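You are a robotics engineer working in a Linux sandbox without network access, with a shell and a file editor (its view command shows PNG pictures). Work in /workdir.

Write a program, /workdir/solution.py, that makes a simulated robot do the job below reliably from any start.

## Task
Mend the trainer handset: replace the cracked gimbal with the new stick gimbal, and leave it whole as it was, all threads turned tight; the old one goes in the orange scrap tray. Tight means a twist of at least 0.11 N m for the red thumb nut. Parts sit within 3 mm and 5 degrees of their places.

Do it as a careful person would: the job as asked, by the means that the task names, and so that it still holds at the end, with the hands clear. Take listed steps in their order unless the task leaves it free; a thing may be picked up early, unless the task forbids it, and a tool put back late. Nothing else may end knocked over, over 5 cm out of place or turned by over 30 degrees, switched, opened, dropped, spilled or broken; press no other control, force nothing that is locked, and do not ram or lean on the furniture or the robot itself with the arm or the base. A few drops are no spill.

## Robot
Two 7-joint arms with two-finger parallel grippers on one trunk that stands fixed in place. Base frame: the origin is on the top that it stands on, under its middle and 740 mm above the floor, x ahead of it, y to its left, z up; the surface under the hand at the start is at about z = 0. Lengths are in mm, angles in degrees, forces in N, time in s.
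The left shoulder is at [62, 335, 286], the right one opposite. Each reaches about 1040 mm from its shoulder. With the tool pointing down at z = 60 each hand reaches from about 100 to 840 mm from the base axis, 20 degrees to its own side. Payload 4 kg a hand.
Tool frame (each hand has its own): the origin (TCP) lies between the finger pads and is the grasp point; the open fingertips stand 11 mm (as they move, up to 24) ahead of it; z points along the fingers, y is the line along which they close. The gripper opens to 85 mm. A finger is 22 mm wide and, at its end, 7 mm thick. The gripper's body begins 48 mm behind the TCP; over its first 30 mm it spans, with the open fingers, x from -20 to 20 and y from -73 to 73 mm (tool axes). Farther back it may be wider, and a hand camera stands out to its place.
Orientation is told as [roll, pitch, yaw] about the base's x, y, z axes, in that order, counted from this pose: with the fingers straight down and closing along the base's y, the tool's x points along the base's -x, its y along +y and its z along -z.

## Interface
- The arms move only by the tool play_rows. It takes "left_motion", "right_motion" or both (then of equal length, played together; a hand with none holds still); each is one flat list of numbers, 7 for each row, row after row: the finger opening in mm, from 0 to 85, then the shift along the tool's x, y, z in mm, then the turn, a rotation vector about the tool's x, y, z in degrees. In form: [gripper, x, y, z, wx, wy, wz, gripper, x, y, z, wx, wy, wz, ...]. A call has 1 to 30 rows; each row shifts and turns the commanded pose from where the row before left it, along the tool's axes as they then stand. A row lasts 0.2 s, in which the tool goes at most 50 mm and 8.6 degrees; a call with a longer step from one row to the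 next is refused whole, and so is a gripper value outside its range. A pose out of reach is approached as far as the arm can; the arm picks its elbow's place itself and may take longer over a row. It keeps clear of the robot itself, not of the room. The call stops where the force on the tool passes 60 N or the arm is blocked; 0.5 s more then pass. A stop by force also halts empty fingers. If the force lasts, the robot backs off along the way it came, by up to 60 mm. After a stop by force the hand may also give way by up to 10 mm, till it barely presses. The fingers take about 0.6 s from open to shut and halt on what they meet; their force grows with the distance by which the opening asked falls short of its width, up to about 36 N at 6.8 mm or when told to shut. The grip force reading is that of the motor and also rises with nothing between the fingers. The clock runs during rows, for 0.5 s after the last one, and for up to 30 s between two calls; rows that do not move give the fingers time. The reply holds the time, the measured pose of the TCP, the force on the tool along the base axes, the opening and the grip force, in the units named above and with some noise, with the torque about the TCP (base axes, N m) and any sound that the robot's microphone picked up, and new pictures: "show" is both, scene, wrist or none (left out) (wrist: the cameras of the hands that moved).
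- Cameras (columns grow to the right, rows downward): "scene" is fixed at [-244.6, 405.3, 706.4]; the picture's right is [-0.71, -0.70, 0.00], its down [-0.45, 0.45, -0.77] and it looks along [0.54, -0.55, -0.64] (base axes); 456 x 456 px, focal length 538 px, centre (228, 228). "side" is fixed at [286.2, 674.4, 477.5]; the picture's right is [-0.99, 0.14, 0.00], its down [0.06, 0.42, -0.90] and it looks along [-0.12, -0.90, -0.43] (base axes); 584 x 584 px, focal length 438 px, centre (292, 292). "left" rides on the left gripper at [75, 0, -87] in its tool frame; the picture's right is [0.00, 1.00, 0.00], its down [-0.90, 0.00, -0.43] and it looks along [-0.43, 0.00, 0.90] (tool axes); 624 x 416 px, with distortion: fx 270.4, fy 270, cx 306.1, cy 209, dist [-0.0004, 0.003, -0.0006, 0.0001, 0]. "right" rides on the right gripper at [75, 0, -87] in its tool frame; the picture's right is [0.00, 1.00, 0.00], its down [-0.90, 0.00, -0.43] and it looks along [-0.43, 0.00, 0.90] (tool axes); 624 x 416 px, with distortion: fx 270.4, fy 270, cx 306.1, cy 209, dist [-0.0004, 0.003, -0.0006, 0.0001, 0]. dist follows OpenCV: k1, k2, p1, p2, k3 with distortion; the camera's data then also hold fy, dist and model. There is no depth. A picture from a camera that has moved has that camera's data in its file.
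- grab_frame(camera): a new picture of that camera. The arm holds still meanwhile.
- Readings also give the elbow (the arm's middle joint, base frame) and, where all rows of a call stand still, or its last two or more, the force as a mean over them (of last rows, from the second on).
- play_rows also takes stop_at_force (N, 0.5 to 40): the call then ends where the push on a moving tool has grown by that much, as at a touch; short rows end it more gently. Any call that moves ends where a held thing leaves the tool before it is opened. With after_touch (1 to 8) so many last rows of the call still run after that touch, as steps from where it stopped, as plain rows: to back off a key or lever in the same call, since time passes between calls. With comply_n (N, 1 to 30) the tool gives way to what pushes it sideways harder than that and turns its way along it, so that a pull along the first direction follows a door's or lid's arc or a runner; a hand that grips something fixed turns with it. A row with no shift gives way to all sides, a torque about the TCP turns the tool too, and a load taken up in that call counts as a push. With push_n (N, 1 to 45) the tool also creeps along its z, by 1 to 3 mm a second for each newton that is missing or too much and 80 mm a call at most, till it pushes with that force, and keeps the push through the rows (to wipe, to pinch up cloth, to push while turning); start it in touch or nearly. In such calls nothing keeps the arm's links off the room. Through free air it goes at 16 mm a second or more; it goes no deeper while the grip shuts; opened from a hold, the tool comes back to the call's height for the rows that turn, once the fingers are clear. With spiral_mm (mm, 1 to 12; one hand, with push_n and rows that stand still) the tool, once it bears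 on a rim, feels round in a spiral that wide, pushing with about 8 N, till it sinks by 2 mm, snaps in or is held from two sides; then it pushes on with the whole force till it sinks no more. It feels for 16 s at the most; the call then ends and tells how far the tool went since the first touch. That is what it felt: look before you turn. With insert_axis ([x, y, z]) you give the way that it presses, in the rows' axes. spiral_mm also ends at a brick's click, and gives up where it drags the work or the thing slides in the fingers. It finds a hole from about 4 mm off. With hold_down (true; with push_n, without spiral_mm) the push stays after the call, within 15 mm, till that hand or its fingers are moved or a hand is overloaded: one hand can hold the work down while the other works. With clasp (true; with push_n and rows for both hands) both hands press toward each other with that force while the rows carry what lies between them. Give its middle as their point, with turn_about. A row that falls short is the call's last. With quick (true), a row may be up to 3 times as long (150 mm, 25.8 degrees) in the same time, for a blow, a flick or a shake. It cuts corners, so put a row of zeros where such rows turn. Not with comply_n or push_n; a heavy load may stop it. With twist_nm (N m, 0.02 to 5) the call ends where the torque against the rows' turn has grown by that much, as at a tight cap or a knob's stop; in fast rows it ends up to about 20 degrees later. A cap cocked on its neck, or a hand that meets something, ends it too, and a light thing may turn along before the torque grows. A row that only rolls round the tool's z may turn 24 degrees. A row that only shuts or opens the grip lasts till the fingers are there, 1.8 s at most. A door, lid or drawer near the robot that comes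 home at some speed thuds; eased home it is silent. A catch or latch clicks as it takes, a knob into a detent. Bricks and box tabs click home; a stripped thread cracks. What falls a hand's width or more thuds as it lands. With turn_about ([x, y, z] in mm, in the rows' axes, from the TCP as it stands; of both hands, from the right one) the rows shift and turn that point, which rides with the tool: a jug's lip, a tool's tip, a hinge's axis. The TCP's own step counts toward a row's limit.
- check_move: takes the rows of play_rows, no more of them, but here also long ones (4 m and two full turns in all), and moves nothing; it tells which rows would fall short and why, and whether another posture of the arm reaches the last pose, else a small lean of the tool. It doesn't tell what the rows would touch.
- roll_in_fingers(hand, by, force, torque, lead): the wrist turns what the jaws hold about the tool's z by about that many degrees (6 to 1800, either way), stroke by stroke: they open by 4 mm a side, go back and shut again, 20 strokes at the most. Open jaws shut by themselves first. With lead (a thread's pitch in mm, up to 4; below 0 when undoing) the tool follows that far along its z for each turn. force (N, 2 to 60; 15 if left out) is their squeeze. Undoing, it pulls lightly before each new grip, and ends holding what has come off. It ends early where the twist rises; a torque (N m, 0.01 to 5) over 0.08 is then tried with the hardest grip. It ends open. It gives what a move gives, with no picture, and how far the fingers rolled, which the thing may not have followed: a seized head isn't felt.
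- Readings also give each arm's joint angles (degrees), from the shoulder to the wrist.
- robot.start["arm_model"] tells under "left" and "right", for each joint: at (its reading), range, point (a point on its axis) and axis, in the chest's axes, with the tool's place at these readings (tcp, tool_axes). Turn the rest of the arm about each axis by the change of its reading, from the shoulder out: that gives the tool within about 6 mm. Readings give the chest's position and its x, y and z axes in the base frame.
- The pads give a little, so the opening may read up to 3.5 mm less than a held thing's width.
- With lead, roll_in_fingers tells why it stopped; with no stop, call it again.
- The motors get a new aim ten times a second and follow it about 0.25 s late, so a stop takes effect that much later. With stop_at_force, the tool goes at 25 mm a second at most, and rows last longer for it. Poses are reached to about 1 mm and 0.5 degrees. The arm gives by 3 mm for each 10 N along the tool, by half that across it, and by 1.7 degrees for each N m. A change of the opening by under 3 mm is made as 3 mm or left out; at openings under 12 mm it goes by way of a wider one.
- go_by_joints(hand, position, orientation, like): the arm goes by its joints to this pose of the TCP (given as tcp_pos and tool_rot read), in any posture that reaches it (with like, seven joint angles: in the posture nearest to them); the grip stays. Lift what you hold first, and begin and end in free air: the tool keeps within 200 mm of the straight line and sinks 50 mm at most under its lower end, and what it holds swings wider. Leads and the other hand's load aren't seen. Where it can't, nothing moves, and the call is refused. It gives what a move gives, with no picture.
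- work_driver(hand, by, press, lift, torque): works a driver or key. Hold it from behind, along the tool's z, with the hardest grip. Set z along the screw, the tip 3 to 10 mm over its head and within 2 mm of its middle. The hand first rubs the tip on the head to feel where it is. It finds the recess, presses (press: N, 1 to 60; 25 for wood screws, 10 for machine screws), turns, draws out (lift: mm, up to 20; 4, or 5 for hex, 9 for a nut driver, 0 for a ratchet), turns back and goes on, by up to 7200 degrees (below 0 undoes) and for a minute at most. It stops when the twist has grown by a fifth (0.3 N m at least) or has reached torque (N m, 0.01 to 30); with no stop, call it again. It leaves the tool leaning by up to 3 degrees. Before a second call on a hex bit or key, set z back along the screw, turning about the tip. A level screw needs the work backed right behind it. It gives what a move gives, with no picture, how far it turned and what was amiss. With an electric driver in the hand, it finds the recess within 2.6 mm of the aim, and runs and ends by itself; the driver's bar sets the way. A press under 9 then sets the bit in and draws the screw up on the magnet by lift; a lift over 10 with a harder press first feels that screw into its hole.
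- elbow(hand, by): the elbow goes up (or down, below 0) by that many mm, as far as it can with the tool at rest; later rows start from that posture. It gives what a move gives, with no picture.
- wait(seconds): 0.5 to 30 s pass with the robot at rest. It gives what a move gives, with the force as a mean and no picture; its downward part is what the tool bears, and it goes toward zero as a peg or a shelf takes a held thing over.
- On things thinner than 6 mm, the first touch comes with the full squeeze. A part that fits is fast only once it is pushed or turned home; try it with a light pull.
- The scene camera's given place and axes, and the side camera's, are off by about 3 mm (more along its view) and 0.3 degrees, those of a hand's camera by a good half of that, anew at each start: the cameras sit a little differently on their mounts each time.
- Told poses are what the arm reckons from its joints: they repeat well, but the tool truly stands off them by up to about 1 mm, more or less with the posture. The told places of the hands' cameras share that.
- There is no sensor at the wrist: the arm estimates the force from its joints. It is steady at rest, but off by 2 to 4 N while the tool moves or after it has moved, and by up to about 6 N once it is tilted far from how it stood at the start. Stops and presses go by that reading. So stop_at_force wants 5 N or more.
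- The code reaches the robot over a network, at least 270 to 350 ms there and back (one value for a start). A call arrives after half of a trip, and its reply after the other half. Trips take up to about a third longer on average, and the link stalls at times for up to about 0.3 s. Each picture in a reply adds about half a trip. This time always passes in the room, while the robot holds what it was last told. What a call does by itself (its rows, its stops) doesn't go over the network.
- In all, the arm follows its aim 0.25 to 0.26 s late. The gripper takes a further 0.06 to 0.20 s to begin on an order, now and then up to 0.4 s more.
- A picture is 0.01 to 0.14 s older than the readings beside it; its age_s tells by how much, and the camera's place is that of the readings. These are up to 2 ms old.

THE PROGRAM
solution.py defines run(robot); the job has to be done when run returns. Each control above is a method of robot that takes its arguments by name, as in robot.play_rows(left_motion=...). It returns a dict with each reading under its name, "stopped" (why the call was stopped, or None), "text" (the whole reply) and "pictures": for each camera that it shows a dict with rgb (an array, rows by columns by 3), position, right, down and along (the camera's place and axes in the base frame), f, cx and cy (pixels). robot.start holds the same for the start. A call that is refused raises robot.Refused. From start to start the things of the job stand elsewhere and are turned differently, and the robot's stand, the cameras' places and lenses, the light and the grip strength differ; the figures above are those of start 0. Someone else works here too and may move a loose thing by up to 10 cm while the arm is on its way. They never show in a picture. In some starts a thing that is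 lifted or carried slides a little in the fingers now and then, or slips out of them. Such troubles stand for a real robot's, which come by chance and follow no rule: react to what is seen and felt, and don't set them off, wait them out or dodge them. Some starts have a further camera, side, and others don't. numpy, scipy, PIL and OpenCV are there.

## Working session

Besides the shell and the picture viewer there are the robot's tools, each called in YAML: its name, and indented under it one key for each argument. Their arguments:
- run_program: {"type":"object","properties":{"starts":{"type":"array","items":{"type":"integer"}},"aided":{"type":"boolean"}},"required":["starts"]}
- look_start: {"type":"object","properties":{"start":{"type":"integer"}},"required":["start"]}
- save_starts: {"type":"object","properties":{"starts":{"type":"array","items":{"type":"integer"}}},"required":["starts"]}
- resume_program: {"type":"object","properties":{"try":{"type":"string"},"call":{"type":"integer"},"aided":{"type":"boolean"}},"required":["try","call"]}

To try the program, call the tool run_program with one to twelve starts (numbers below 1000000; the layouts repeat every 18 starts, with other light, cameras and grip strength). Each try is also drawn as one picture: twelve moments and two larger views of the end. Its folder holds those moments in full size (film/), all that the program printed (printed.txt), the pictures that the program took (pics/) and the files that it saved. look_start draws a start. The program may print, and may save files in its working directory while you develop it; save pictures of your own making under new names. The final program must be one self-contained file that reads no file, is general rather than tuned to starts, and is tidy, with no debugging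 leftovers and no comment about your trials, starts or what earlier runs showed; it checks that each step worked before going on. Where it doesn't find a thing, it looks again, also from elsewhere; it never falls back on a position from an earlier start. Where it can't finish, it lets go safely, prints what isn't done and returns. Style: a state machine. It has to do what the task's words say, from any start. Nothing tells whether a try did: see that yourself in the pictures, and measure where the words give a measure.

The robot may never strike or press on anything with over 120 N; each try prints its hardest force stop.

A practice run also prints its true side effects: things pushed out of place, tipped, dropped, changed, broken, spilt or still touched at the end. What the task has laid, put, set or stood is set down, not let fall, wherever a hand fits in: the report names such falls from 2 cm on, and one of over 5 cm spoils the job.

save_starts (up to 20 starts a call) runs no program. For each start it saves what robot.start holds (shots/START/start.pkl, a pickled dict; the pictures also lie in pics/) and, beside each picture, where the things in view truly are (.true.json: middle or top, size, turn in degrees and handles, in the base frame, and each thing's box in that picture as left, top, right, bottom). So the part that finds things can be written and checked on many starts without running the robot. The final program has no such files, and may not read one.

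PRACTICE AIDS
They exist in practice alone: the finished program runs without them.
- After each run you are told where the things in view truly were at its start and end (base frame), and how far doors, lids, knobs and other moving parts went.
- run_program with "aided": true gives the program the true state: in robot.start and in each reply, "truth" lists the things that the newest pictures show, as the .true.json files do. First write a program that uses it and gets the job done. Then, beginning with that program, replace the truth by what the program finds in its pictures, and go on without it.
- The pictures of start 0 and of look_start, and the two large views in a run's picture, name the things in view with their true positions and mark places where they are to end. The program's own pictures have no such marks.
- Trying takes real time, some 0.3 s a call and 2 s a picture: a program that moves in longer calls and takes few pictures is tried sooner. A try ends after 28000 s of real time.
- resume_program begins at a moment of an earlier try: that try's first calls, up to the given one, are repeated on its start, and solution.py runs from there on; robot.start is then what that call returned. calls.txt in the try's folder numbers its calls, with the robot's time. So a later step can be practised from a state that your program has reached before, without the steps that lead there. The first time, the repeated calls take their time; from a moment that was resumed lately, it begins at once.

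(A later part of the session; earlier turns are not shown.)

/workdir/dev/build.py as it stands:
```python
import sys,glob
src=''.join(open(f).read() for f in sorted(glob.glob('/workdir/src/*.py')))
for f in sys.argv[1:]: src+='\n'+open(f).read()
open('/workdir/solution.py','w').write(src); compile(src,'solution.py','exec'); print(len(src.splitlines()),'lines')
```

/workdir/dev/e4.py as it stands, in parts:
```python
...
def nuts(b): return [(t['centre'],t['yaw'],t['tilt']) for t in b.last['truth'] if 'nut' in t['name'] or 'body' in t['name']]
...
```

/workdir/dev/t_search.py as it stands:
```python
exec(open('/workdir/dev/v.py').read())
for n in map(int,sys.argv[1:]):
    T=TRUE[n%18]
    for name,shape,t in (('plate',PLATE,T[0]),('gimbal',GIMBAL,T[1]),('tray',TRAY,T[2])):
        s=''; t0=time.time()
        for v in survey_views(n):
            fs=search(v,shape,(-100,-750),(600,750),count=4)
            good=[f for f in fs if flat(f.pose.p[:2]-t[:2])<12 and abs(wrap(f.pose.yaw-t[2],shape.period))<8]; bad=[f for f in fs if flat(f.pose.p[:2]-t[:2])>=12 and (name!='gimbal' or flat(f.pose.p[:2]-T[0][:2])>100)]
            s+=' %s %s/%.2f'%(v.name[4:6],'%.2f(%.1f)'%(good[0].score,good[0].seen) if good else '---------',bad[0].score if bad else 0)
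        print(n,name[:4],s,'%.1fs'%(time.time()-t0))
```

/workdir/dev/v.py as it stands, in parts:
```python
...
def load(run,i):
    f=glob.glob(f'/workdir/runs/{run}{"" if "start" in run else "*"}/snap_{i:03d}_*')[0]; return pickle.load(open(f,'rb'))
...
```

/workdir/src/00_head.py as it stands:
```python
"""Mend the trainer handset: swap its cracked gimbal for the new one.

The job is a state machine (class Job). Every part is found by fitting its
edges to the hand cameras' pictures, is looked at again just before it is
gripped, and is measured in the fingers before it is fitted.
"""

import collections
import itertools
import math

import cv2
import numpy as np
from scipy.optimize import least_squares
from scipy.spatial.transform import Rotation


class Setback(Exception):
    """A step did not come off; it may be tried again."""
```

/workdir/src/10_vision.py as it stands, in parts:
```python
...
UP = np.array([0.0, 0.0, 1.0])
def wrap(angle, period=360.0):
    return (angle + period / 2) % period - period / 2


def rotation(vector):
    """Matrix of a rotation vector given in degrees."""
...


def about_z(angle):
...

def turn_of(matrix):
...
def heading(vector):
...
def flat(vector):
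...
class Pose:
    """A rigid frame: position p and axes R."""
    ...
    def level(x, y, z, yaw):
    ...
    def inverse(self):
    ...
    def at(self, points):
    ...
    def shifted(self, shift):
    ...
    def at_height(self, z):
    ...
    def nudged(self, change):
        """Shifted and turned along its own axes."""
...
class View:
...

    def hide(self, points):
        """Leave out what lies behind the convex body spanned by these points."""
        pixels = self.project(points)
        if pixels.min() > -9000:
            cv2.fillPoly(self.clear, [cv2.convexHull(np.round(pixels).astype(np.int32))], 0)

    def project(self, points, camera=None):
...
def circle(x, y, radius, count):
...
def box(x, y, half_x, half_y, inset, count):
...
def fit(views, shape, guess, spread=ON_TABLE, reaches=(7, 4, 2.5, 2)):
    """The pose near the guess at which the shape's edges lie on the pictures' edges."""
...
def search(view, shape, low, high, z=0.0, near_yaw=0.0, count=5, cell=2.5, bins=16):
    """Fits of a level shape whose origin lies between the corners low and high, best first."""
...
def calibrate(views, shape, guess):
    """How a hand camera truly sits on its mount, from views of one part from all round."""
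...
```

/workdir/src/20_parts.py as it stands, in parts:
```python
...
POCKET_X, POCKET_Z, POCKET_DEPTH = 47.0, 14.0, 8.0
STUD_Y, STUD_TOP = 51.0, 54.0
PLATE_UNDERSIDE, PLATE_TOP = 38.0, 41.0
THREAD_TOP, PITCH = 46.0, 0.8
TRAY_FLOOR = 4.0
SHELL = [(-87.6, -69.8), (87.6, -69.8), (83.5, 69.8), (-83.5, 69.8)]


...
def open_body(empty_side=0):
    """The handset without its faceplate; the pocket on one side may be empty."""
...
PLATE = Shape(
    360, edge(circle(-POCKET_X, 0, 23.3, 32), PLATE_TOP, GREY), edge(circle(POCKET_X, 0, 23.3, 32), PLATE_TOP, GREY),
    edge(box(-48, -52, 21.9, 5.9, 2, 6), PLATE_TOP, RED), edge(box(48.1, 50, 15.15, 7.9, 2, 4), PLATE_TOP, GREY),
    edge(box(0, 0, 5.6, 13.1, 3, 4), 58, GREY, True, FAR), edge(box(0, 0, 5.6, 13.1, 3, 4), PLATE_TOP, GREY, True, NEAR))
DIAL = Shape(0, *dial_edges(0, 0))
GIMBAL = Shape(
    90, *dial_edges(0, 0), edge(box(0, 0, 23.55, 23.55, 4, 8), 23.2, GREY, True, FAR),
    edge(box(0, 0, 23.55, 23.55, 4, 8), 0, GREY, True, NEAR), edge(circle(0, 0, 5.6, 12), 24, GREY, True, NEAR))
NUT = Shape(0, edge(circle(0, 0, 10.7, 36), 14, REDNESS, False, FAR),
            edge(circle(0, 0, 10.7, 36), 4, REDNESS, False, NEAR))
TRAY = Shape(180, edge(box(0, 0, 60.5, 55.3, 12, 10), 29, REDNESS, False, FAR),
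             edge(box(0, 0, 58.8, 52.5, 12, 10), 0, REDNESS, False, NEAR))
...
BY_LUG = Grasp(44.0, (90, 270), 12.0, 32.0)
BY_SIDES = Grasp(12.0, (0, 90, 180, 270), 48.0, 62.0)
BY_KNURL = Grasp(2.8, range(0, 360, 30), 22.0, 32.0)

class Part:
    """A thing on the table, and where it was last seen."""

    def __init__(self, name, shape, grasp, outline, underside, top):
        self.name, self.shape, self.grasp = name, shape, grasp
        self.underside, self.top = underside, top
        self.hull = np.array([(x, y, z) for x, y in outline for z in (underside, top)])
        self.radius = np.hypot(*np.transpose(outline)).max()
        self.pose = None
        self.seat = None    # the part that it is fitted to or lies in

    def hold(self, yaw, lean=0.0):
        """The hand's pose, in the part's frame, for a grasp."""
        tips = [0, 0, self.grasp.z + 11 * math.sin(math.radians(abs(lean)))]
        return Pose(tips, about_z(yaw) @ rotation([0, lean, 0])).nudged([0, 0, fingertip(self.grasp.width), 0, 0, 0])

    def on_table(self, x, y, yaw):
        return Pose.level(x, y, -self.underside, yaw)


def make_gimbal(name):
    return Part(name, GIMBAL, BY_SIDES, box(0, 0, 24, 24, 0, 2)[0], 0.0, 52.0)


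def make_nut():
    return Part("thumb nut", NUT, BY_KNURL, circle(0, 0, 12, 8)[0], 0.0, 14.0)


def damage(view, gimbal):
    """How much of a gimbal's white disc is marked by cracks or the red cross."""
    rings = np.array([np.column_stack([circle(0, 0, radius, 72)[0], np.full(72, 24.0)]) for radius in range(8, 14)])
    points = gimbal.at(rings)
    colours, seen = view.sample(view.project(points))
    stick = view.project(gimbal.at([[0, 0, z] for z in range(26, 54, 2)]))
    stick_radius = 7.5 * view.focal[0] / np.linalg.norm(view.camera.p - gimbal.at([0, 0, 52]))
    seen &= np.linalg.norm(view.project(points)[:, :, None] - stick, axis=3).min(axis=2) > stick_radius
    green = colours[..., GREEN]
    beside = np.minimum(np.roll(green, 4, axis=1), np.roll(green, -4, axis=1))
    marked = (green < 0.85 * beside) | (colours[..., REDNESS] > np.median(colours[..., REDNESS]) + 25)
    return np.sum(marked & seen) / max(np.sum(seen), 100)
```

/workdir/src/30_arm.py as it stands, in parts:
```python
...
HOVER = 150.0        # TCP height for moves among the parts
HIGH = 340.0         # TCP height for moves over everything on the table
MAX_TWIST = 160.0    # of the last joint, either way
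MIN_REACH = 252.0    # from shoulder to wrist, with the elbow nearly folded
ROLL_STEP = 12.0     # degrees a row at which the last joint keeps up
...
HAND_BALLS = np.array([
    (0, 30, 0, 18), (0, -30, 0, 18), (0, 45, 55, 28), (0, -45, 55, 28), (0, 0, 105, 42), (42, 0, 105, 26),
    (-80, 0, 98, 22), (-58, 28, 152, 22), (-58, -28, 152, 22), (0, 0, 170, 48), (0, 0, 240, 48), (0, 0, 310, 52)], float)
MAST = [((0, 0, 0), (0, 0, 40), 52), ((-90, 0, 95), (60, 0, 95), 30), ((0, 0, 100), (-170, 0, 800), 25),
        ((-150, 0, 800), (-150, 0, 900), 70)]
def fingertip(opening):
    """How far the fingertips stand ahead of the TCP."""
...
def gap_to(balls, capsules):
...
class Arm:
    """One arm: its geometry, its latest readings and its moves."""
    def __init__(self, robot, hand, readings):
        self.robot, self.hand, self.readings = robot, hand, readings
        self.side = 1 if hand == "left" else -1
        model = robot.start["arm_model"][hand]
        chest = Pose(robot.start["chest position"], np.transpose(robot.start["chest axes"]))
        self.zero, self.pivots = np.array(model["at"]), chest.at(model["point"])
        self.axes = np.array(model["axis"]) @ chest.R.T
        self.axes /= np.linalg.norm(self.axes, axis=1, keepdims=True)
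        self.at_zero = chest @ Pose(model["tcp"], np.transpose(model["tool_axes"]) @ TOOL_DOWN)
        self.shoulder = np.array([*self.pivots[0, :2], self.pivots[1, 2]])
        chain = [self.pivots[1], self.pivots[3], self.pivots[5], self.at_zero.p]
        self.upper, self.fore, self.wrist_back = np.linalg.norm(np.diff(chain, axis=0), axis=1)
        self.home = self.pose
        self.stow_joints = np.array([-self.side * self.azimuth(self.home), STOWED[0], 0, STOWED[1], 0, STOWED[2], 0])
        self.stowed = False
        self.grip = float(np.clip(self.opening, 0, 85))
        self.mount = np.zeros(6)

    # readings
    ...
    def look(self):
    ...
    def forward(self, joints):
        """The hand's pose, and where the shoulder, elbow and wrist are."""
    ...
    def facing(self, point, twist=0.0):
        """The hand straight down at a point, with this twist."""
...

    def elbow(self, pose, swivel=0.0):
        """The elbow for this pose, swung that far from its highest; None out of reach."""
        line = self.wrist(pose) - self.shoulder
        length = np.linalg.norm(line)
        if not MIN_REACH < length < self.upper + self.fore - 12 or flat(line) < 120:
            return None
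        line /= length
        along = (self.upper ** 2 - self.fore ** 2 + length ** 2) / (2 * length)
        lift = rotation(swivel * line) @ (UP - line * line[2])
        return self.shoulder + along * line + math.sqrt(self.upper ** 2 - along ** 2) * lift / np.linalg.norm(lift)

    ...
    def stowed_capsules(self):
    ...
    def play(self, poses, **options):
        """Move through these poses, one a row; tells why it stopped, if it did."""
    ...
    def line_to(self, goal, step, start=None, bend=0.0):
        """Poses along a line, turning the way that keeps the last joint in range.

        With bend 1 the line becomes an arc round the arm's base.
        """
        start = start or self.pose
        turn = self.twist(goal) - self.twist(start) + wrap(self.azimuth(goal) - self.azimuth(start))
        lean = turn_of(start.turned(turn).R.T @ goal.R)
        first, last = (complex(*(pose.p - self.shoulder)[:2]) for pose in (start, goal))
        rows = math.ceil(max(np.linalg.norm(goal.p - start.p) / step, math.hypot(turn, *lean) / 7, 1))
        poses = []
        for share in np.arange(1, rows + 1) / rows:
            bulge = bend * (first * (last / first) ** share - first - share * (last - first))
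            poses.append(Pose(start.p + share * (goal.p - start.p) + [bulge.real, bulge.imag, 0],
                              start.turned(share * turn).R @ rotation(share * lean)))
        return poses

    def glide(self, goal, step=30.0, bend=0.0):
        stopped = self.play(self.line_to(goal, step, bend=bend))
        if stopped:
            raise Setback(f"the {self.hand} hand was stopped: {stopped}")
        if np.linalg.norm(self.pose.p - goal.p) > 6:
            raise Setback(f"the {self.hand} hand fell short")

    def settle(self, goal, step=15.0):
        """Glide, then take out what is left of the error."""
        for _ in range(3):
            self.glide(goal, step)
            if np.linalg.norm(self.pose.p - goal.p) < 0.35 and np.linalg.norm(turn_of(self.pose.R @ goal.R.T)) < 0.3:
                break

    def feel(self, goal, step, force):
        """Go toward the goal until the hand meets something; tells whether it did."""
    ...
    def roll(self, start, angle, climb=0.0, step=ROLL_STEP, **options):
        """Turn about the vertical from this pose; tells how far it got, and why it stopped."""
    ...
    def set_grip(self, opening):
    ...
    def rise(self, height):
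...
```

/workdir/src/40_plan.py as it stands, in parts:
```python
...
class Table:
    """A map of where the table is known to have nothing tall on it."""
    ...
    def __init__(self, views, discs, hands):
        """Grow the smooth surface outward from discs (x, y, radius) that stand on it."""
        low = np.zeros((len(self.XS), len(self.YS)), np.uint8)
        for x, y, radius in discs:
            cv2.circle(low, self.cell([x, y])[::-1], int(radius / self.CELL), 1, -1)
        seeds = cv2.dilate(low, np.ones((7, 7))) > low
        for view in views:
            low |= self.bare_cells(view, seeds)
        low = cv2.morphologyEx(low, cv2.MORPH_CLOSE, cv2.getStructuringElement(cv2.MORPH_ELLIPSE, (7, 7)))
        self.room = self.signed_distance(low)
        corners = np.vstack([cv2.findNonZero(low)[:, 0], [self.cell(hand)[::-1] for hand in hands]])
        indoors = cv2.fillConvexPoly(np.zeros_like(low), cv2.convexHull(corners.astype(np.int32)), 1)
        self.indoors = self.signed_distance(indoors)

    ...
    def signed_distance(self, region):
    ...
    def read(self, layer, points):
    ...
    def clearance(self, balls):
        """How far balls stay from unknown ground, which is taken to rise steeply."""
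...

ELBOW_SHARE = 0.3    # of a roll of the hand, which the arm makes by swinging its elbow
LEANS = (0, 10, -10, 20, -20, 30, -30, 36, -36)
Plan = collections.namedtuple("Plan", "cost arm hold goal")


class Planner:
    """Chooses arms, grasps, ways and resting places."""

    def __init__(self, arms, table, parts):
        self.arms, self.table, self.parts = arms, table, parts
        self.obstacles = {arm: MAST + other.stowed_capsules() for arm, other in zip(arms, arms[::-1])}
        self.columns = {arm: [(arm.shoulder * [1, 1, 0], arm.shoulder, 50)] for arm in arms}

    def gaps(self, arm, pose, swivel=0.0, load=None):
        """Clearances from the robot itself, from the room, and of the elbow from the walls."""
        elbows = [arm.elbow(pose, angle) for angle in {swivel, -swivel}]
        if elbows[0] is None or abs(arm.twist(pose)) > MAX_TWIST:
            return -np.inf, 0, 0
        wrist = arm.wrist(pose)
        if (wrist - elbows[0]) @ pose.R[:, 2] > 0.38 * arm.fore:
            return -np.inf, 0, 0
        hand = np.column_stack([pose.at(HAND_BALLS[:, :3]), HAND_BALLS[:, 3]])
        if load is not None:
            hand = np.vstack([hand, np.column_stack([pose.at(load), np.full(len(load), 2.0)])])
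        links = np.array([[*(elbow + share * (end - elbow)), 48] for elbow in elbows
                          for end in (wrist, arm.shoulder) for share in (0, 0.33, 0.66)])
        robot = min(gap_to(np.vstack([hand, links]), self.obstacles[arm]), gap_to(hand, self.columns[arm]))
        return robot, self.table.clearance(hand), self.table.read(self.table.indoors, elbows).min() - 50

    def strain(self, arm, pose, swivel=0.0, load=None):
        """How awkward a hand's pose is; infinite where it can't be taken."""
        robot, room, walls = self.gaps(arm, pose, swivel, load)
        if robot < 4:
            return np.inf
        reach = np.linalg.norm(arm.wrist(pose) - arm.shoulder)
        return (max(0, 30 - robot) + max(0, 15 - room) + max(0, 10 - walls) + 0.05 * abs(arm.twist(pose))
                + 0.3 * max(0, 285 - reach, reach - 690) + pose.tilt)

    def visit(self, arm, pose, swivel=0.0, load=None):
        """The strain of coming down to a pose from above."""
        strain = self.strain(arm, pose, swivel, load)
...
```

```bash
cd /workdir; cat dev/e8.py | cut -c1-260; cat dev/e6.py | cut -c1-260; python dev/t_search.py 0 6 12
```

```text
import time
Z=[0,0,0,0,0,0]
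def run(robot):
    b=Bot(robot); h='left'; k=Kin(robot.start,h)
    body=b.truth('blue handset body')[0]['centre']; exp={289:'A',315:'B',290:'C',283:'D',265:'E',226:'F'}[int(body[0])]
    print('EXP',exp)
    nut=max(b.truth('red thumb nut'),key=lambda t:t['centre'][0])['centre']; x,y=nut[:2]
    def tr(tag=''):
        b.snap(h,tag); n=min([t for t in b.last['truth'] if 'nut' in t['name']],key=lambda t:np.hypot(t['centre'][0]-x,t['centre'][1]-y)); bd=[t for t in b.last['truth'] if 'body' in t['name']][0]
        print('   TRUE',tag,'nut',n['centre'],'tilt',n['tilt'],'rel',(n['yaw']-bd['yaw']+180)%360-180,'body',bd['centre'],bd['yaw']); return n['centre']
    def play(tag,rows,**kw):
        rep=b.play(h,rows,**kw); print(tag,brief(rep)[:6],extra(rep)); return rep
    def avg(tag,g,n=12,a=0):
        v=[]
        for i in range(n):
            rep=b.play(h,[[g,0,0,0.15*(-1)**i,0,0,a]]); v.append(rep[h+'_torque'][2])
        print('   AVG',tag,round(np.mean(v),3),'sd',round(np.std(v),3),v)
    p,R=b.pose('right'); b.move('right',[p[0],p[1],350]); b.move('right',[330,-420,350])
    p,R=b.pose(h); b.move(h,[p[0],p[1],350])
    yaw=azim(k,nut)+180
    goj(b,k,h,[x,y,350],yaw); b.move(h,[x,y,90],down(yaw),grip=32); b.move(h,[x,y,67.5],down(yaw),step=6)
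    print(robot.check_move(left_motion=[32,0,0,0,0,0,300]))
    tr('start')
    if exp in 'ABC':
        if exp=='B': avg('free',32)
        b.setgrip(h,0,1); play('loosen',[[0,0,0,0,0,0,-6]]*10); tr('loose')
    if exp=='A':
        for tq in (0.12,0.2,0.3):
            rep=b.upd(robot.roll_in_fingers(hand=h,by=120,lead=1.0,torque=tq)); print('roll',tq,brief(rep)[:6],extra(rep)); tr()
    if exp=='B':
        for tw in (0.08,0.08,0.12,0.12,0.2,0.3):
            play(f'tw{tw}',[[0,0,0,0,0,0,3]]*(25 if tw<0.1 else 8),twist_nm=tw); tr()
        avg('slip',0,12,0.5); tr()
    if exp=='C':
        play('run',[[0,0,0,0,0,0,6]]*9); tr()
        for pn in (5,10,20,30,40):
            play(f'push{pn}',[[0,*Z]]*3+[[0,0,0,0,0,0,2]]*10,push_n=pn); tr()
    if exp in 'DEF':
        for s in range(8):
            play('back',[[32,*Z]]+[[32,0,0,0,0,0,12]]*(12 if s==0 else 25)) 
            p,R=b.pose(h); b.move(h,[x,y,67.5+s*0.83],R)
            play('undo',[[0,*Z]]+[[0,0,0,-12/360,0,0,-12]]*25); c=tr(); x,y=c[:2]
        p,R=b.pose(h); b.move(h,p+[0,0,14],R,step=2); c=tr('off')
        pl=[t for t in b.last['truth'] if 'plate' in t['name']][0]
        p0,R=b.pose(h)
        offs={'D':[(0,0),(1,0),(2,0),(3,0)],'E':[(0,0),(0,1),(0,2),(0,3)],'F':[(0,0)]}[exp]
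        for o in offs:
            b.move(h,p0+[*o,0],R); b.snap(h,'over')
            play(f'down{o}',[[0,0,0,0.7,0,0,0]]*26,stop_at_force=5); tr()
            if exp!='F': b.move(h,p0+[*o,0],R,step=3)
        if exp=='F':
            play('start',[[0,0,0,0,0,0,10]]*30,push_n=4); tr()
            play('pull',[[0,0,0,-0.7,0,0,0]]*3+[[0,*Z]]*2); tr()
            play('ret',[[0,0,0,0.7,0,0,0]]*3)
            for s in range(8):
                play('back',[[32,*Z]]+[[32,0,0,0,0,0,-12]]*25)
                rep=play('on',[[0,*Z]]+[[0,0,0,12/360,0,0,12]]*25,twist_nm=0.12); tr()
import time
def run(robot):
    b=Bot(robot); h='left'; b.grip[h]=0; T=time.time()
    b.move(h,[257,-84,130]); b.move(h,[440,-170,130],down(60)) if False else None
    b.move(h,[230,100,130]); b.move(h,[340,330,130],down(90)); b.move(h,[340,330,45])
    rep=b.play(h,[[0,0,0,1,0,0,0]]*22,stop_at_force=5); print(brief(rep))
    b.setgrip(h,35); b.move(h,[340,330,130]); b.snap(h,'platedown'); print(things(b,'plate','body','gimbal'),time.time()-T)
    c=np.array([257,-83,30.])
    for yaw in (144,54):
        p,R=look_pose(c,215,yaw,0); b.move(h,p,R,grip=85); b.snap(h,'open')
    g=[t for t in b.last['truth'] if 'cracked' in t['name']][0]; gx,gy=g['centre'][:2]; yaw=g['yaw']+180
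    b.move(h,[gx,gy,100],down(yaw),grip=62); b.snap(h,'pre')
    b.move(h,[gx,gy,70]); rep=b.play(h,[[62,0,0,1.5,0,0,0]]*15,stop_at_force=6); print(brief(rep)); b.snap(h,'at')
    b.setgrip(h,0)
    for k in range(6):
        rep=b.play(h,[[0,0,0,-1,0,0,0]]*2+[[0,0,0,0,0,0,0]]*2); print(brief(rep),rep['text'].split('\n')[-1])
    b.snap(h,'up'); print(things(b,'body','gimbal'),time.time()-T)
    b.move(h,[gx,gy,125],step=8); b.snap(h,'up'); print(things(b,'body','gimbal'))
    b.snap('scene'); b.snap('side')
    b.move(h,[335,-306,125]); b.move(h,[335,-306,50]);rep=b.play(h,[[0,0,0,1,0,0,0]]*22,stop_at_force=5); print(brief(rep)); b.setgrip(h,62)
    b.move(h,[335,-306,130])
    for yaw,d in ((144,160),(99,160),(54,160),(-36,160)):
        p,R=look_pose([gx,gy,15],d+30,yaw,0); b.move(h,p,R,grip=85); b.snap(h,'pocket')
    print(things(b,'body','gimbal'),time.time()-T)
    for yaw in (155,200,245):
        p,R=look_pose([85,73,15],200,yaw,-10); b.move(h,p+[0,0,0],R,grip=85); b.snap(h,'new')
0 plat  sc 0.92(1.0)/0.42 si 0.96(1.0)/0.51 ri 0.96(0.9)/0.45 ri ---------/0.40 le 1.00(1.0)/0.46 le ---------/0.40 3.8s
0 gimb  sc 0.97(1.0)/0.32 si 0.99(1.0)/0.00 ri 0.97(0.9)/0.38 ri ---------/0.46 le 0.97(0.9)/0.00 le 1.00(1.0)/0.38 1.7s
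0 tray  sc ---------/0.82 si ---------/1.00 ri 1.00(1.0)/0.47 ri 1.00(1.0)/0.25 le 0.74(1.0)/0.50 le 0.97(1.0)/0.25 1.8s
6 plat  sc 0.96(1.0)/0.42 si 0.87(1.0)/0.43 ri 1.00(1.0)/0.51 ri 1.00(1.0)/0.42 le ---------/0.36 3.3s
6 gimb  sc 0.99(1.0)/0.46 si 0.96(1.0)/0.00 ri ---------/0.22 ri ---------/0.00 le 1.00(1.0)/0.59 1.4s
6 tray  sc 0.82(1.0)/0.47 si 0.85(1.0)/0.57 ri 0.95(1.0)/0.25 ri 1.00(0.6)/0.31 le ---------/0.28 1.6s
12 plat  sc 0.93(1.0)/0.51 si 0.97(1.0)/0.47 ri 0.98(1.0)/0.38 ri 1.00(1.0)/0.47 le ---------/0.35 le 1.00(1.0)/0.41 4.7s
12 gimb  sc 0.97(1.0)/0.69 si 0.69(1.0)/0.31 ri ---------/0.34 ri 0.97(1.0)/0.43 le 0.96(1.0)/0.34 le 0.96(1.0)/0.38 1.7s
12 tray  sc 0.50(1.0)/0.28 si 1.00(1.0)/0.50 ri 0.78(1.0)/0.42 ri 1.00(1.0)/0.47 le ---------/0.28 le 1.00(1.0)/0.45 1.7s
```

```bash
cd /workdir; mkdir -p old; cp -r src old/src_ctx2
python - <<'EOF'
import re
def sub(f,a,b):
    s=open(f).read(); assert s.count(a)==1,(f,a,s.count(a)); open(f,'w').write(s.replace(a,b))
sub('src/00_head.py','import collections\n','import collections\nimport enum\n')
sub('src/00_head.py','from scipy.optimize','from scipy.ndimage import maximum_filter1d\nfrom scipy.optimize')
sub('src/10_vision.py','''    def hide(self, points):
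        """Leave out what lies behind the convex body spanned by these points."""
        pixels = self.project(points)
        if pixels.min() > -9000:
            cv2.fillPoly(self.clear, [cv2.convexHull(np.round(pixels).astype(np.int32))], 0)
''','''    def hide(self, body, *windows):
        """Leave out what lies behind a convex body, but for its windows; each is a set of points."""
        shown = np.ones_like(self.clear)
        for points in (body, *windows):
            corners = cv2.convexHull(np.round(self.project(points)).astype(np.int32))
            cv2.fillPoly(shown, [corners], int(points is not body))
        self.clear &= cv2.erode(shown, np.ones((3, 3)))
''')
s=open('src/20_parts.py').read()
a=s.index('class Part:'); b=s.index('def damage')
s=s[:a]+'''class Part:
    """A thing on the table, and where it was last seen."""

    def __init__(self, name, shape, grasp, outline, underside, top, windows=()):
        self.name, self.shape, self.grasp = name, shape, grasp
        self.underside, self.top = underside, top
        self.hull = np.array([(x, y, z) for x, y in outline for z in (underside, top)])
        self.windows = [np.column_stack([window, np.full(len(window), top)]) for window in windows]
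        self.radius = np.hypot(*np.transpose(outline)).max()
        self.seat = None     # the part that it is fitted to or lies in
        self.place = None    # its pose on that part, else on the table

    @property
    def pose(self):
        return self.seat.pose @ self.place if self.seat else self.place

    def put(self, pose, seat=None):
        self.seat, self.place = seat, seat.pose.inverse() @ pose if seat else pose

    def extent(self, pose=None):
        """How far it reaches toward each point of the compass."""
        return np.max((pose or self.pose).at(self.hull)[:, :2] @ COMPASS.T, axis=0)

    def gap(self, other, pose=None):
        """Its distance from another part, seen from above."""
        return np.max(-self.extent(pose) - np.roll(other.extent(), len(COMPASS) // 2))

    def hold(self, yaw, lean=0.0):
        """The hand's pose, in the part's frame, for a grasp."""
        tips = [0, 0, self.grasp.z + 11 * math.sin(math.radians(abs(lean)))]
        return Pose(tips, about_z(yaw) @ rotation([0, lean, 0])).nudged([0, 0, fingertip(self.grasp.width), 0, 0, 0])

    def holds(self, leans=(0,)):
        return [self.hold(yaw, lean) for yaw in self.grasp.yaws for lean in leans]

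    def on_table(self, x, y, yaw):
        return Pose.level(x, y, -self.underside, yaw)


def make_handset():
    return Part("handset", PLATE, BY_LUG, SHELL + [(-38, 97), (38, 97)], 0.0, STUD_TOP)


def make_plate():
    holes = [circle(side * POCKET_X, 0, 22, 16)[0] for side in (-1, 1)]
    return Part("faceplate", PLATE, BY_LUG, SHELL, PLATE_UNDERSIDE, PLATE_TOP, holes)


def make_tray():
    return Part("scrap tray", TRAY, None, box(0, 0, 60, 55, 0, 2)[0], 0.0, 30.0)


def make_gimbal(name):
    return Part(name, GIMBAL, BY_SIDES, box(0, 0, 24, 24, 0, 2)[0], 0.0, 52.0)


def make_nut():
    return Part("thumb nut", NUT, BY_KNURL, circle(0, 0, 12, 8)[0], 0.0, 14.0)


def pocket(side, yaw=0.0):
    return Pose.level(side * POCKET_X, 0, POCKET_Z, yaw)


def stud(side):
    return Pose.level(0, side * STUD_Y, PLATE_TOP, 0)


'''+s[b:]
s=s.replace("TRAY_FLOOR = 4.0\n","TRAY_FLOOR = 4.0\nCOMPASS = circle(0, 0, 1, 48)[1]\n")
open('src/20_parts.py','w').write(s)
sub('src/30_arm.py','MIN_REACH = 252.0 ','MIN_REACH = 247.0 ')
sub('src/30_arm.py','''        lean = turn_of(start.turned(turn).R.T @ goal.R)
''','''        turn = wrap(turn) if abs(wrap(turn)) < 30 else turn
        lean = turn_of(start.turned(turn).R.T @ goal.R)
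''')
sub('src/30_arm.py','''    def glide(self, goal, step=30.0, bend=0.0):
        stopped = self.play(self.line_to(goal, step, bend=bend))
        if stopped:
            raise Setback(f"the {self.hand} hand was stopped: {stopped}")
        if np.linalg.norm(self.pose.p - goal.p) > 6:
            raise Setback(f"the {self.hand} hand fell short")

    def settle(self, goal, step=15.0):
        """Glide, then take out what is left of the error."""
        for _ in range(3):
            self.glide(goal, step)
            if np.linalg.norm(self.pose.p - goal.p) < 0.35 and np.linalg.norm(turn_of(self.pose.R @ goal.R.T)) < 0.3:
                break
''','''    def glide(self, *way, step=30.0, **options):
        """Move by straight lines through these poses; nothing may be in the way."""
        poses = [pose for start, goal in zip((self.pose, *way), way) for pose in self.line_to(goal, step, start)]
        stopped = self.play(poses, **options)
        if stopped:
            raise Setback(f"the {self.hand} hand was stopped: {stopped}")
        if np.linalg.norm(self.pose.p - way[-1].p) > 6:
            raise Setback(f"the {self.hand} hand fell short")

    def settle(self, goal):
        """Creep to a pose, and take out what is left of the error."""
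        for _ in range(4):
            if np.linalg.norm(self.pose.p - goal.p) < 0.3 and np.linalg.norm(turn_of(self.pose.R @ goal.R.T)) < 0.25:
                break
            self.glide(goal, step=5.0, stop_at_force=12)
''')
sub('src/30_arm.py','''        self.mount = np.zeros(6)
''','''        self.mount, self.calibrated = np.zeros(6), False
''')
sub('src/30_arm.py','''    def elbow(self, pose, swivel=0.0):''','''    def perch(self, azimuth, radius=330.0, twist=0.0):
        """The hand straight down, high over everything on the table."""
        return self.facing(Pose.level(*self.shoulder[:2], HIGH, azimuth).at([radius, 0, 0]), twist)

    def elbow(self, pose, swivel=0.0):''')
sub('src/30_arm.py','HIGH = 340.0 ','HIGH = 370.0 ')
s=open('src/40_plan.py').read()
a=s.index('ELBOW_SHARE =')
s=s[:a]+'''ELBOW_SHARE = 0.3    # of a roll of the hand, which the arm makes by swinging its elbow
LEANS = (0, 10, -10, 20, -20, 30, -30, 36, -36)
HEADROOM = 14.0      # under a part that is being carried
Plan = collections.namedtuple("Plan", "cost arm hold goal")
Stroke = collections.namedtuple("Stroke", "middle half")


def hand_balls(pose):
    return np.column_stack([pose.at(HAND_BALLS[:, :3]), HAND_BALLS[:, 3]])


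def link_balls(shoulder, elbow, wrist):
    return np.array([[*(elbow + share * (end - elbow)), 48] for end in (wrist, shoulder) for share in (0, 0.33, 0.66)])


class Planner:
    """Chooses arms, grasps, ways and resting places."""

    def __init__(self, arms, parts):
        self.arms, self.parts = arms, parts
        self.obstacles = {arm: MAST + other.stowed_capsules() for arm, other in zip(arms, arms[::-1])}
        self.columns = {arm: [(arm.shoulder * [1, 1, 0], arm.shoulder, 50)] for arm in arms}
        self.feet = [(0, 0, 90)] + [(*arm.shoulder[:2], 65) for arm in arms]
        self.table = None

    def map_table(self, views):
        discs = self.feet + [(*part.pose.p[:2], part.radius + 10) for part in self.loose()]
        self.table = Table(views, discs, [arm.home.p for arm in self.arms])

    def loose(self, but=None):
        """The parts that stand on the table itself."""
        return [part for part in self.parts if part.place and not part.seat and part is not but]

    # poses

    def gaps(self, arm, pose, swivel=0.0, load=None):
        """Clearances from the robot and the parts, from the room, and of the elbow from the walls.

        A load is a part and the hold on it.
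        """
        elbows = [arm.elbow(pose, angle) for angle in {swivel, -swivel}]
        wrist, hand = arm.wrist(pose), hand_balls(pose)
        if elbows[0] is None or abs(arm.twist(pose)) > MAX_TWIST or (wrist - elbows[0]) @ pose.R[:, 2] > 0.38 * arm.fore:
            return -np.inf, 0, 0
        gaps = []
        for part in self.loose(load and load[0]):
            extent = part.extent()
            if np.max(COMPASS @ pose.p[:2] - extent) > 0:
                beside = np.max(hand[:, :2] @ COMPASS.T - extent, axis=1)
                gaps.append(np.min(np.maximum(beside, hand[:, 2] - part.pose.p[2] - part.top - 12) - hand[:, 3]) + 10)
        if load:
            points = (pose @ load[1].inverse()).at(load[0].hull)
            hand = np.vstack([hand, np.column_stack([points, np.full(len(points), 2.0)])])
        links = [link_balls(arm.shoulder, elbow, wrist) for elbow in elbows]
        gaps += [gap_to(np.vstack([hand, *links]), self.obstacles[arm]), gap_to(hand, self.columns[arm])]
        return min(gaps), self.table.clearance(hand), self.table.read(self.table.indoors, elbows).min() - 50

    def strain(self, arm, pose, swivel=0.0, load=None):
        """How awkward a hand's pose is; infinite where it can't be taken."""
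        near, room, walls = self.gaps(arm, pose, swivel, load)
        if near < 4:
            return np.inf
        reach = np.linalg.norm(arm.wrist(pose) - arm.shoulder)
        return (max(0, 30 - near) + max(0, 15 - room) + max(0, 10 - walls) + 0.05 * abs(arm.twist(pose))
                + 0.3 * max(0, 285 - reach, reach - 690) + pose.tilt)

    def visit(self, arm, pose, swivel=0.0, load=None):
        """The strain of coming down to a pose from above."""
        strain = self.strain(arm, pose, swivel, load)
        return strain if strain == np.inf else max(strain, self.strain(arm, pose.at_height(HOVER), swivel))

    def stroke(self, arm, point):
        """The twists between which the hand can roll the farthest at a point."""
        twists = np.arange(-150, 151, 10)
        gaps = [self.gaps(arm, arm.facing(point, twist)) for twist in twists]
        free = np.array([near > 8 and room > 0 for near, room, _ in gaps])
        for half in range(140, 30, -10):
            middles = [t for t in sorted(twists, key=abs) if abs(t) + half <= 150 and free[abs(twists - t) <= half].all()]
            if middles:
                near, _, walls = self.gaps(arm, arm.facing(point, middles[0]), ELBOW_SHARE * half)
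                if near > 8 and walls > 0:
                    return Stroke(float(middles[0]), float(half))
        return None

    # ways

    def way_clear(self, arm, first, last):
        """Whether an arm stays clear of things as it goes straight between two sets of joint angles."""
        gaps = []
        for share in np.linspace(0, 1, 14):
            pose, pivots = arm.forward(first + share * (last - first))
            hand = hand_balls(pose)
            gaps.append([self.table.clearance(hand), pose.p[2] - HOVER + 45,
                         self.table.read(self.table.indoors, pose.p) - 70,
                         gap_to(np.vstack([hand, link_balls(*pivots)]), self.obstacles[arm])])
        return np.all(np.min(gaps, axis=0) >= np.minimum(15, np.minimum(gaps[0], gaps[-1]) - 5))

    def way(self, arm, joints):
        """The postures through which an empty hand gets to these joint angles."""
        ends = [arm.forward(angles)[0] for angles in (arm.joints, joints)]
        up, over = (arm.posture(arm.perch(arm.azimuth(end), twist=arm.twist(ends[1]))) for end in ends)
        ways = [joints], [up, joints], [over, joints], [up, over, joints]
        return next((way for way in ways if all(self.way_clear(arm, *leg) for leg in zip([arm.joints] + way, way))),
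                    ways[-1])

    def route(self, arm, part, hold, source, goal):
        """The cost and the hand's poses of the best way to carry a part, low over what lies between."""
        others = [other for other in self.parts if other.place and part not in (other, other.seat)]
        options = []
        for bend in (0, 0.5, 1, -0.5):
            track = [source] + [pose @ hold.inverse() for pose in arm.line_to(goal @ hold, 20, source @ hold, bend)]
            floors = [max([0.0] + [other.pose.p[2] + other.top for other in others if part.gap(other, pose) < 15])
                      for pose in track]
            way = [pose.at_height(floor + HEADROOM - part.underside) @ hold
                   for pose, floor in zip(track, maximum_filter1d(floors, 3))]
            strain = max(self.strain(arm, pose, load=(part, hold)) for pose in way[::2])
            options.append((strain + 4 * abs(bend) + 0.1 * np.mean(floors), way))
        return min(options, key=lambda option: option[0])

    def plan(self, part, source, holds, goals, arms):
        """The easiest way to take a part from its source, by one of the holds, to one of goals(arm, hold)."""
        picks = [(self.visit(arm, source @ hold, load=(part, hold)), arm, hold) for arm in arms for hold in holds]
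        plans = []
        for arm in arms:
            for strain, _, hold in sorted((pick for pick in picks if pick[1] is arm), key=lambda pick: pick[0])[:6]:
                for extra, goal in goals(arm, hold) if strain < np.inf else ():
                    change = abs(arm.twist(goal @ hold) - arm.twist(source @ hold))
                    cost = self.visit(arm, goal @ hold, ELBOW_SHARE * change, (part, hold))
                    plans.append(Plan(strain + extra + cost + 0.15 * change + 25 * arm.stowed, arm, hold, goal))
        plans = sorted((plan for plan in plans if plan.cost < np.inf), key=lambda plan: plan.cost)
        routed = [plan._replace(cost=plan.cost + self.route(plan.arm, part, plan.hold, source, plan.goal)[0])
                  for plan in plans[:5]]
        return min((plan for plan in routed if plan.cost < np.inf), key=lambda plan: plan.cost, default=None)

    # places

    def free_spots(self, part, near, arm, reserved=(), count=10):
        """Places (with a cost) where a part can rest within an arm's reach: spread out, best first."""
        spots = np.stack(np.meshgrid(self.table.XS[::3], self.table.YS[::3], indexing="ij"), axis=-1).reshape(-1, 2)
        room = self.table.read(self.table.room, spots)
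        for x, y, radius in [*self.feet, *reserved]:
            room = np.minimum(room, np.hypot(*(spots - [x, y]).T) - radius)
        for other in self.loose(part):
            room = np.minimum(room, np.max(spots @ COMPASS.T - other.extent(), axis=1) - 15)
        reach = np.hypot(*(spots - arm.shoulder[:2]).T)
        wanted = max(part.radius + 25, 75)
        cost = (0.1 * np.hypot(*(spots - near[:2]).T) + np.maximum(0, wanted - room)
                + 0.5 * np.maximum(0, np.maximum(300 - reach, reach - 620)))
        cost[(room < wanted - 27) | (reach < 262) | (reach > 690)] = np.inf
        found = []
        while len(found) < count and cost.min() < np.inf:
            found.append((cost.min(), spots[cost.argmin()]))
            cost[np.hypot(*(spots - found[-1][1]).T) < 45] = np.inf
        return found

    def resting(self, part, source, spots):
        """Goals that stand the part on these spots with little twist on the way."""
        def goals(arm, hold):
            for (cost, spot), twist in itertools.product(spots, (0, -45, 45)):
                sweep = heading(spot - arm.shoulder[:2]) - heading(source.p - arm.shoulder)
                yield cost, part.on_table(*spot, source.yaw + sweep + twist)
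        return goals

    def fits_in(self, part, pose):
        """Whether a part would stand free at this pose."""
        feet = min(np.max(COMPASS @ [x, y] - part.extent(pose)) - radius for x, y, radius in self.feet)
        gaps = [part.gap(other, pose) for other in self.loose(part)]
        return min(feet + 15, *gaps, *self.table.read(self.table.room, pose.at(part.hull))) > 15

    def lookouts(self, near):
        """Poses high over the table to look from, the nearest to a point first."""
        options = [(arm, arm.perch(azimuth, radius)) for arm in self.arms
                   for azimuth in range(-120, 121, 30) for radius in (290, 440)]
        options = [(arm, pose) for arm, pose in options
                   if self.table.read(self.table.indoors, pose.p) > 130 and self.strain(arm, pose) < 30]
        chosen = []
        for arm, pose in sorted(options, key=lambda option: flat(option[1].at([60, 0, 0]) - near)):
            if all(flat(pose.p - other.p) > 170 for _, other in chosen):
                chosen.append((arm, pose))
        return chosen
'''
s=s.replace('''        self.room = self.signed_distance(low)
''','''        _, labels = cv2.connectedComponents(1 - low, connectivity=4)
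        low |= np.bincount(labels.ravel())[labels] < 300
        self.room = self.signed_distance(low)
''')
open('src/40_plan.py','w').write(s)
EOF
cat > src/50_worker.py <<'EOF'


# ---------------------------------------------------------------- handling

SURE = 0.7           # share of a part's edges in view that must be found
STANDOFF = 22.0      # of the hand over a grasp, for the last look
IN_SPACE = (5, 5, 5, 8, 8, 8)
NUDGES = [(0, 0)] + [tuple(step) for radius, count in ((1.0, 6), (2.0, 10)) for step in circle(0, 0, radius, count)[0]]

# What is in the fingers, and how it looked in the hand's frame when it was gripped.
Load = collections.namedtuple("Load", "part arm hold looks")


def moved(before, after):
    return flat(after.p - before.p) > 15 or abs(wrap(after.yaw - before.yaw)) > 12


class Worker:
    """Finds, grips, carries and sets down parts."""

    def __init__(self, robot, parts):
        readings = dict(robot.start)
        self.arms = [Arm(robot, hand, readings) for hand in ("left", "right")]
        self.planner = Planner(self.arms, parts)
        self.overviews = []
        self.load = None
        self.missing = None

    # empty hands

    def swing(self, arm, joints):
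        if arm.pose.p[2] < HOVER:
            arm.rise(HOVER)
        for posture in self.planner.way(arm, joints):
            arm.swing(posture)

    def stow(self, arm):
        if not arm.stowed:
            self.swing(arm, arm.stow_joints)
            arm.stowed = True

    def travel(self, arm, pose):
        """Bring an empty hand to a pose above the parts, with the other arm out of the way."""
        for other in self.arms:
            if other is not arm:
                self.stow(other)
        self.swing(arm, arm.posture(pose))

    # looking

    def look_round(self):
        """Look over the table with each hand, from near where it is and from high up."""
        middle = np.mean([point for arm in self.arms for point in (arm.shoulder, arm.home.p)], axis=0)
        for arm in self.arms:
            arm.rise(HIGH - 50)
        for arm in self.arms:
            inward = middle - arm.home.p
            point = arm.home.p + inward * min(1.0, 90 / flat(inward))
            for joints in (arm.posture(arm.facing([*point[:2], HIGH])), arm.stow_joints):
                arm.swing(joints)
                self.overviews.append(arm.look())
            arm.stowed = True
        self.planner.map_table(self.overviews)

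    def more_overviews(self, near):
        """Go from one lookout to the next, and give the view from each."""
        for arm, pose in self.planner.lookouts(near):
            self.travel(arm, pose)
            self.overviews.append(arm.look())
            self.planner.map_table(self.overviews)
            yield self.overviews[-1]

    def spot(self, part, views, near=None, within=600.0):
        """Search these views for a part that stands on the table; tells whether it is there."""
        finds = []
        for view in views:
            centre = (view.camera.p if near is None else near)[:2]
            finds += search(view, part.shape, centre - within, centre + within, -part.underside,
                            part.pose.yaw if part.place else 0.0)
        for found in sorted(finds, key=lambda found: -found.score):
            free = all(part.gap(other, found.pose) > -10 for other in self.planner.loose(part))
            on_table = self.planner.table.read(self.planner.table.room, found.pose.p) > -part.radius - 40
            if found.score > SURE and free and on_table:
                part.put(found.pose)
                return True
        return False

    def seek(self, part):
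        near = part.pose.p if part.place else np.array([300.0, 0, 0])
        if not any(self.spot(part, [view]) for view in self.more_overviews(near)):
            raise Setback(f"the {part.name} is nowhere to be seen")

    def confirm(self, part, view):
        """Measure where a part is, or the part that it sits on; it has to be about where it was."""
        part = part.seat or part
        expected = part.pose
        found = fit([view], part.shape, expected)
        if found.score > SURE:
            part.put(found.pose)
        elif not self.spot(part, [view], expected.p, 140.0):
            self.missing = part
            raise Setback(f"the {part.name} is not where it was")
        if moved(expected, part.pose):
            part.strayed = part.pose @ expected.inverse() @ part.strayed
            raise Setback(f"the {part.name} has moved")

    def look_past_load(self):
        """A view of what lies beyond the load, once it is seen that the load has not slid."""
        part, arm, hold, looks = self.load
        view = arm.look()
        found = fit([view], part.shape, arm.pose @ looks, IN_SPACE)
        points = part.shape.points
        slide = np.linalg.norm(view.project(found.pose.at(points)) - view.project((arm.pose @ looks).at(points)), axis=1)
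        if found.score < 0.5 or np.mean(slide) > 1.5:
            raise Setback(f"the {part.name} has slid in the fingers")
        pose = arm.pose @ hold.inverse()
        view.hide(pose.at(part.hull), *map(pose.at, part.windows))
        return view

    # gripping and carrying

    def approach(self, arm, part, hold):
        """Bring the open fingers down round a part, with two looks on the way."""
        self.travel(arm, (part.pose @ hold).at_height(HOVER))
        arm.set_grip(part.grasp.opening)
        for _ in range(2):
            self.confirm(part, arm.look())
            arm.settle((part.pose @ hold).shifted(STANDOFF * UP))
        arm.settle(part.pose @ hold)

    def grip(self, arm, part):
        arm.set_grip(0)
        if not self.feels(arm, part):
            raise Setback(f"the fingers missed the {part.name}")

    def feels(self, arm, part):
        return -5 < arm.opening - part.grasp.width < 3

    def take(self, arm, part, hold):
        """Note that a gripped part is now the load, and how it looks in the fingers."""
        looks = fit([arm.look()], part.shape, arm.pose @ hold.inverse(), (2, 2, 0, 0, 0, 3)).pose
        self.load = Load(part, arm, hold, arm.pose.inverse() @ looks)
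        part.put(part.pose)

    def pick_up(self, part, plan):
        self.approach(plan.arm, part, plan.hold)
        self.grip(plan.arm, part)
        self.take(plan.arm, part, plan.hold)

    def load_pose(self):
        return self.load.arm.pose @ self.load.hold.inverse()

    def carry(self, goal):
        """Lift the load clear and bring it over a goal."""
        part, arm, hold, _ = self.load
        way = self.planner.route(arm, part, hold, self.load_pose(), goal)[1]
        arm.glide(way[0], step=6.0)
        arm.glide(*way[1:], step=25.0)
        if not self.feels(arm, part):
            raise Setback(f"the {part.name} is no longer in the fingers")

    def lower(self, goal):
        """Let the load down until it stands; tells how far above the goal that is."""
        _, arm, hold, _ = self.load
        arm.feel((goal @ hold).shifted(-5 * UP), 1.5, 6)
        return self.load_pose().p[2] - goal.p[2]

    def release(self, pose, seat=None):
        part, arm, _, _ = self.load
        arm.set_grip(part.grasp.opening)
        self.load = None
        part.put(pose, seat)
        arm.glide(arm.pose.shifted(STANDOFF * UP), step=6.0)
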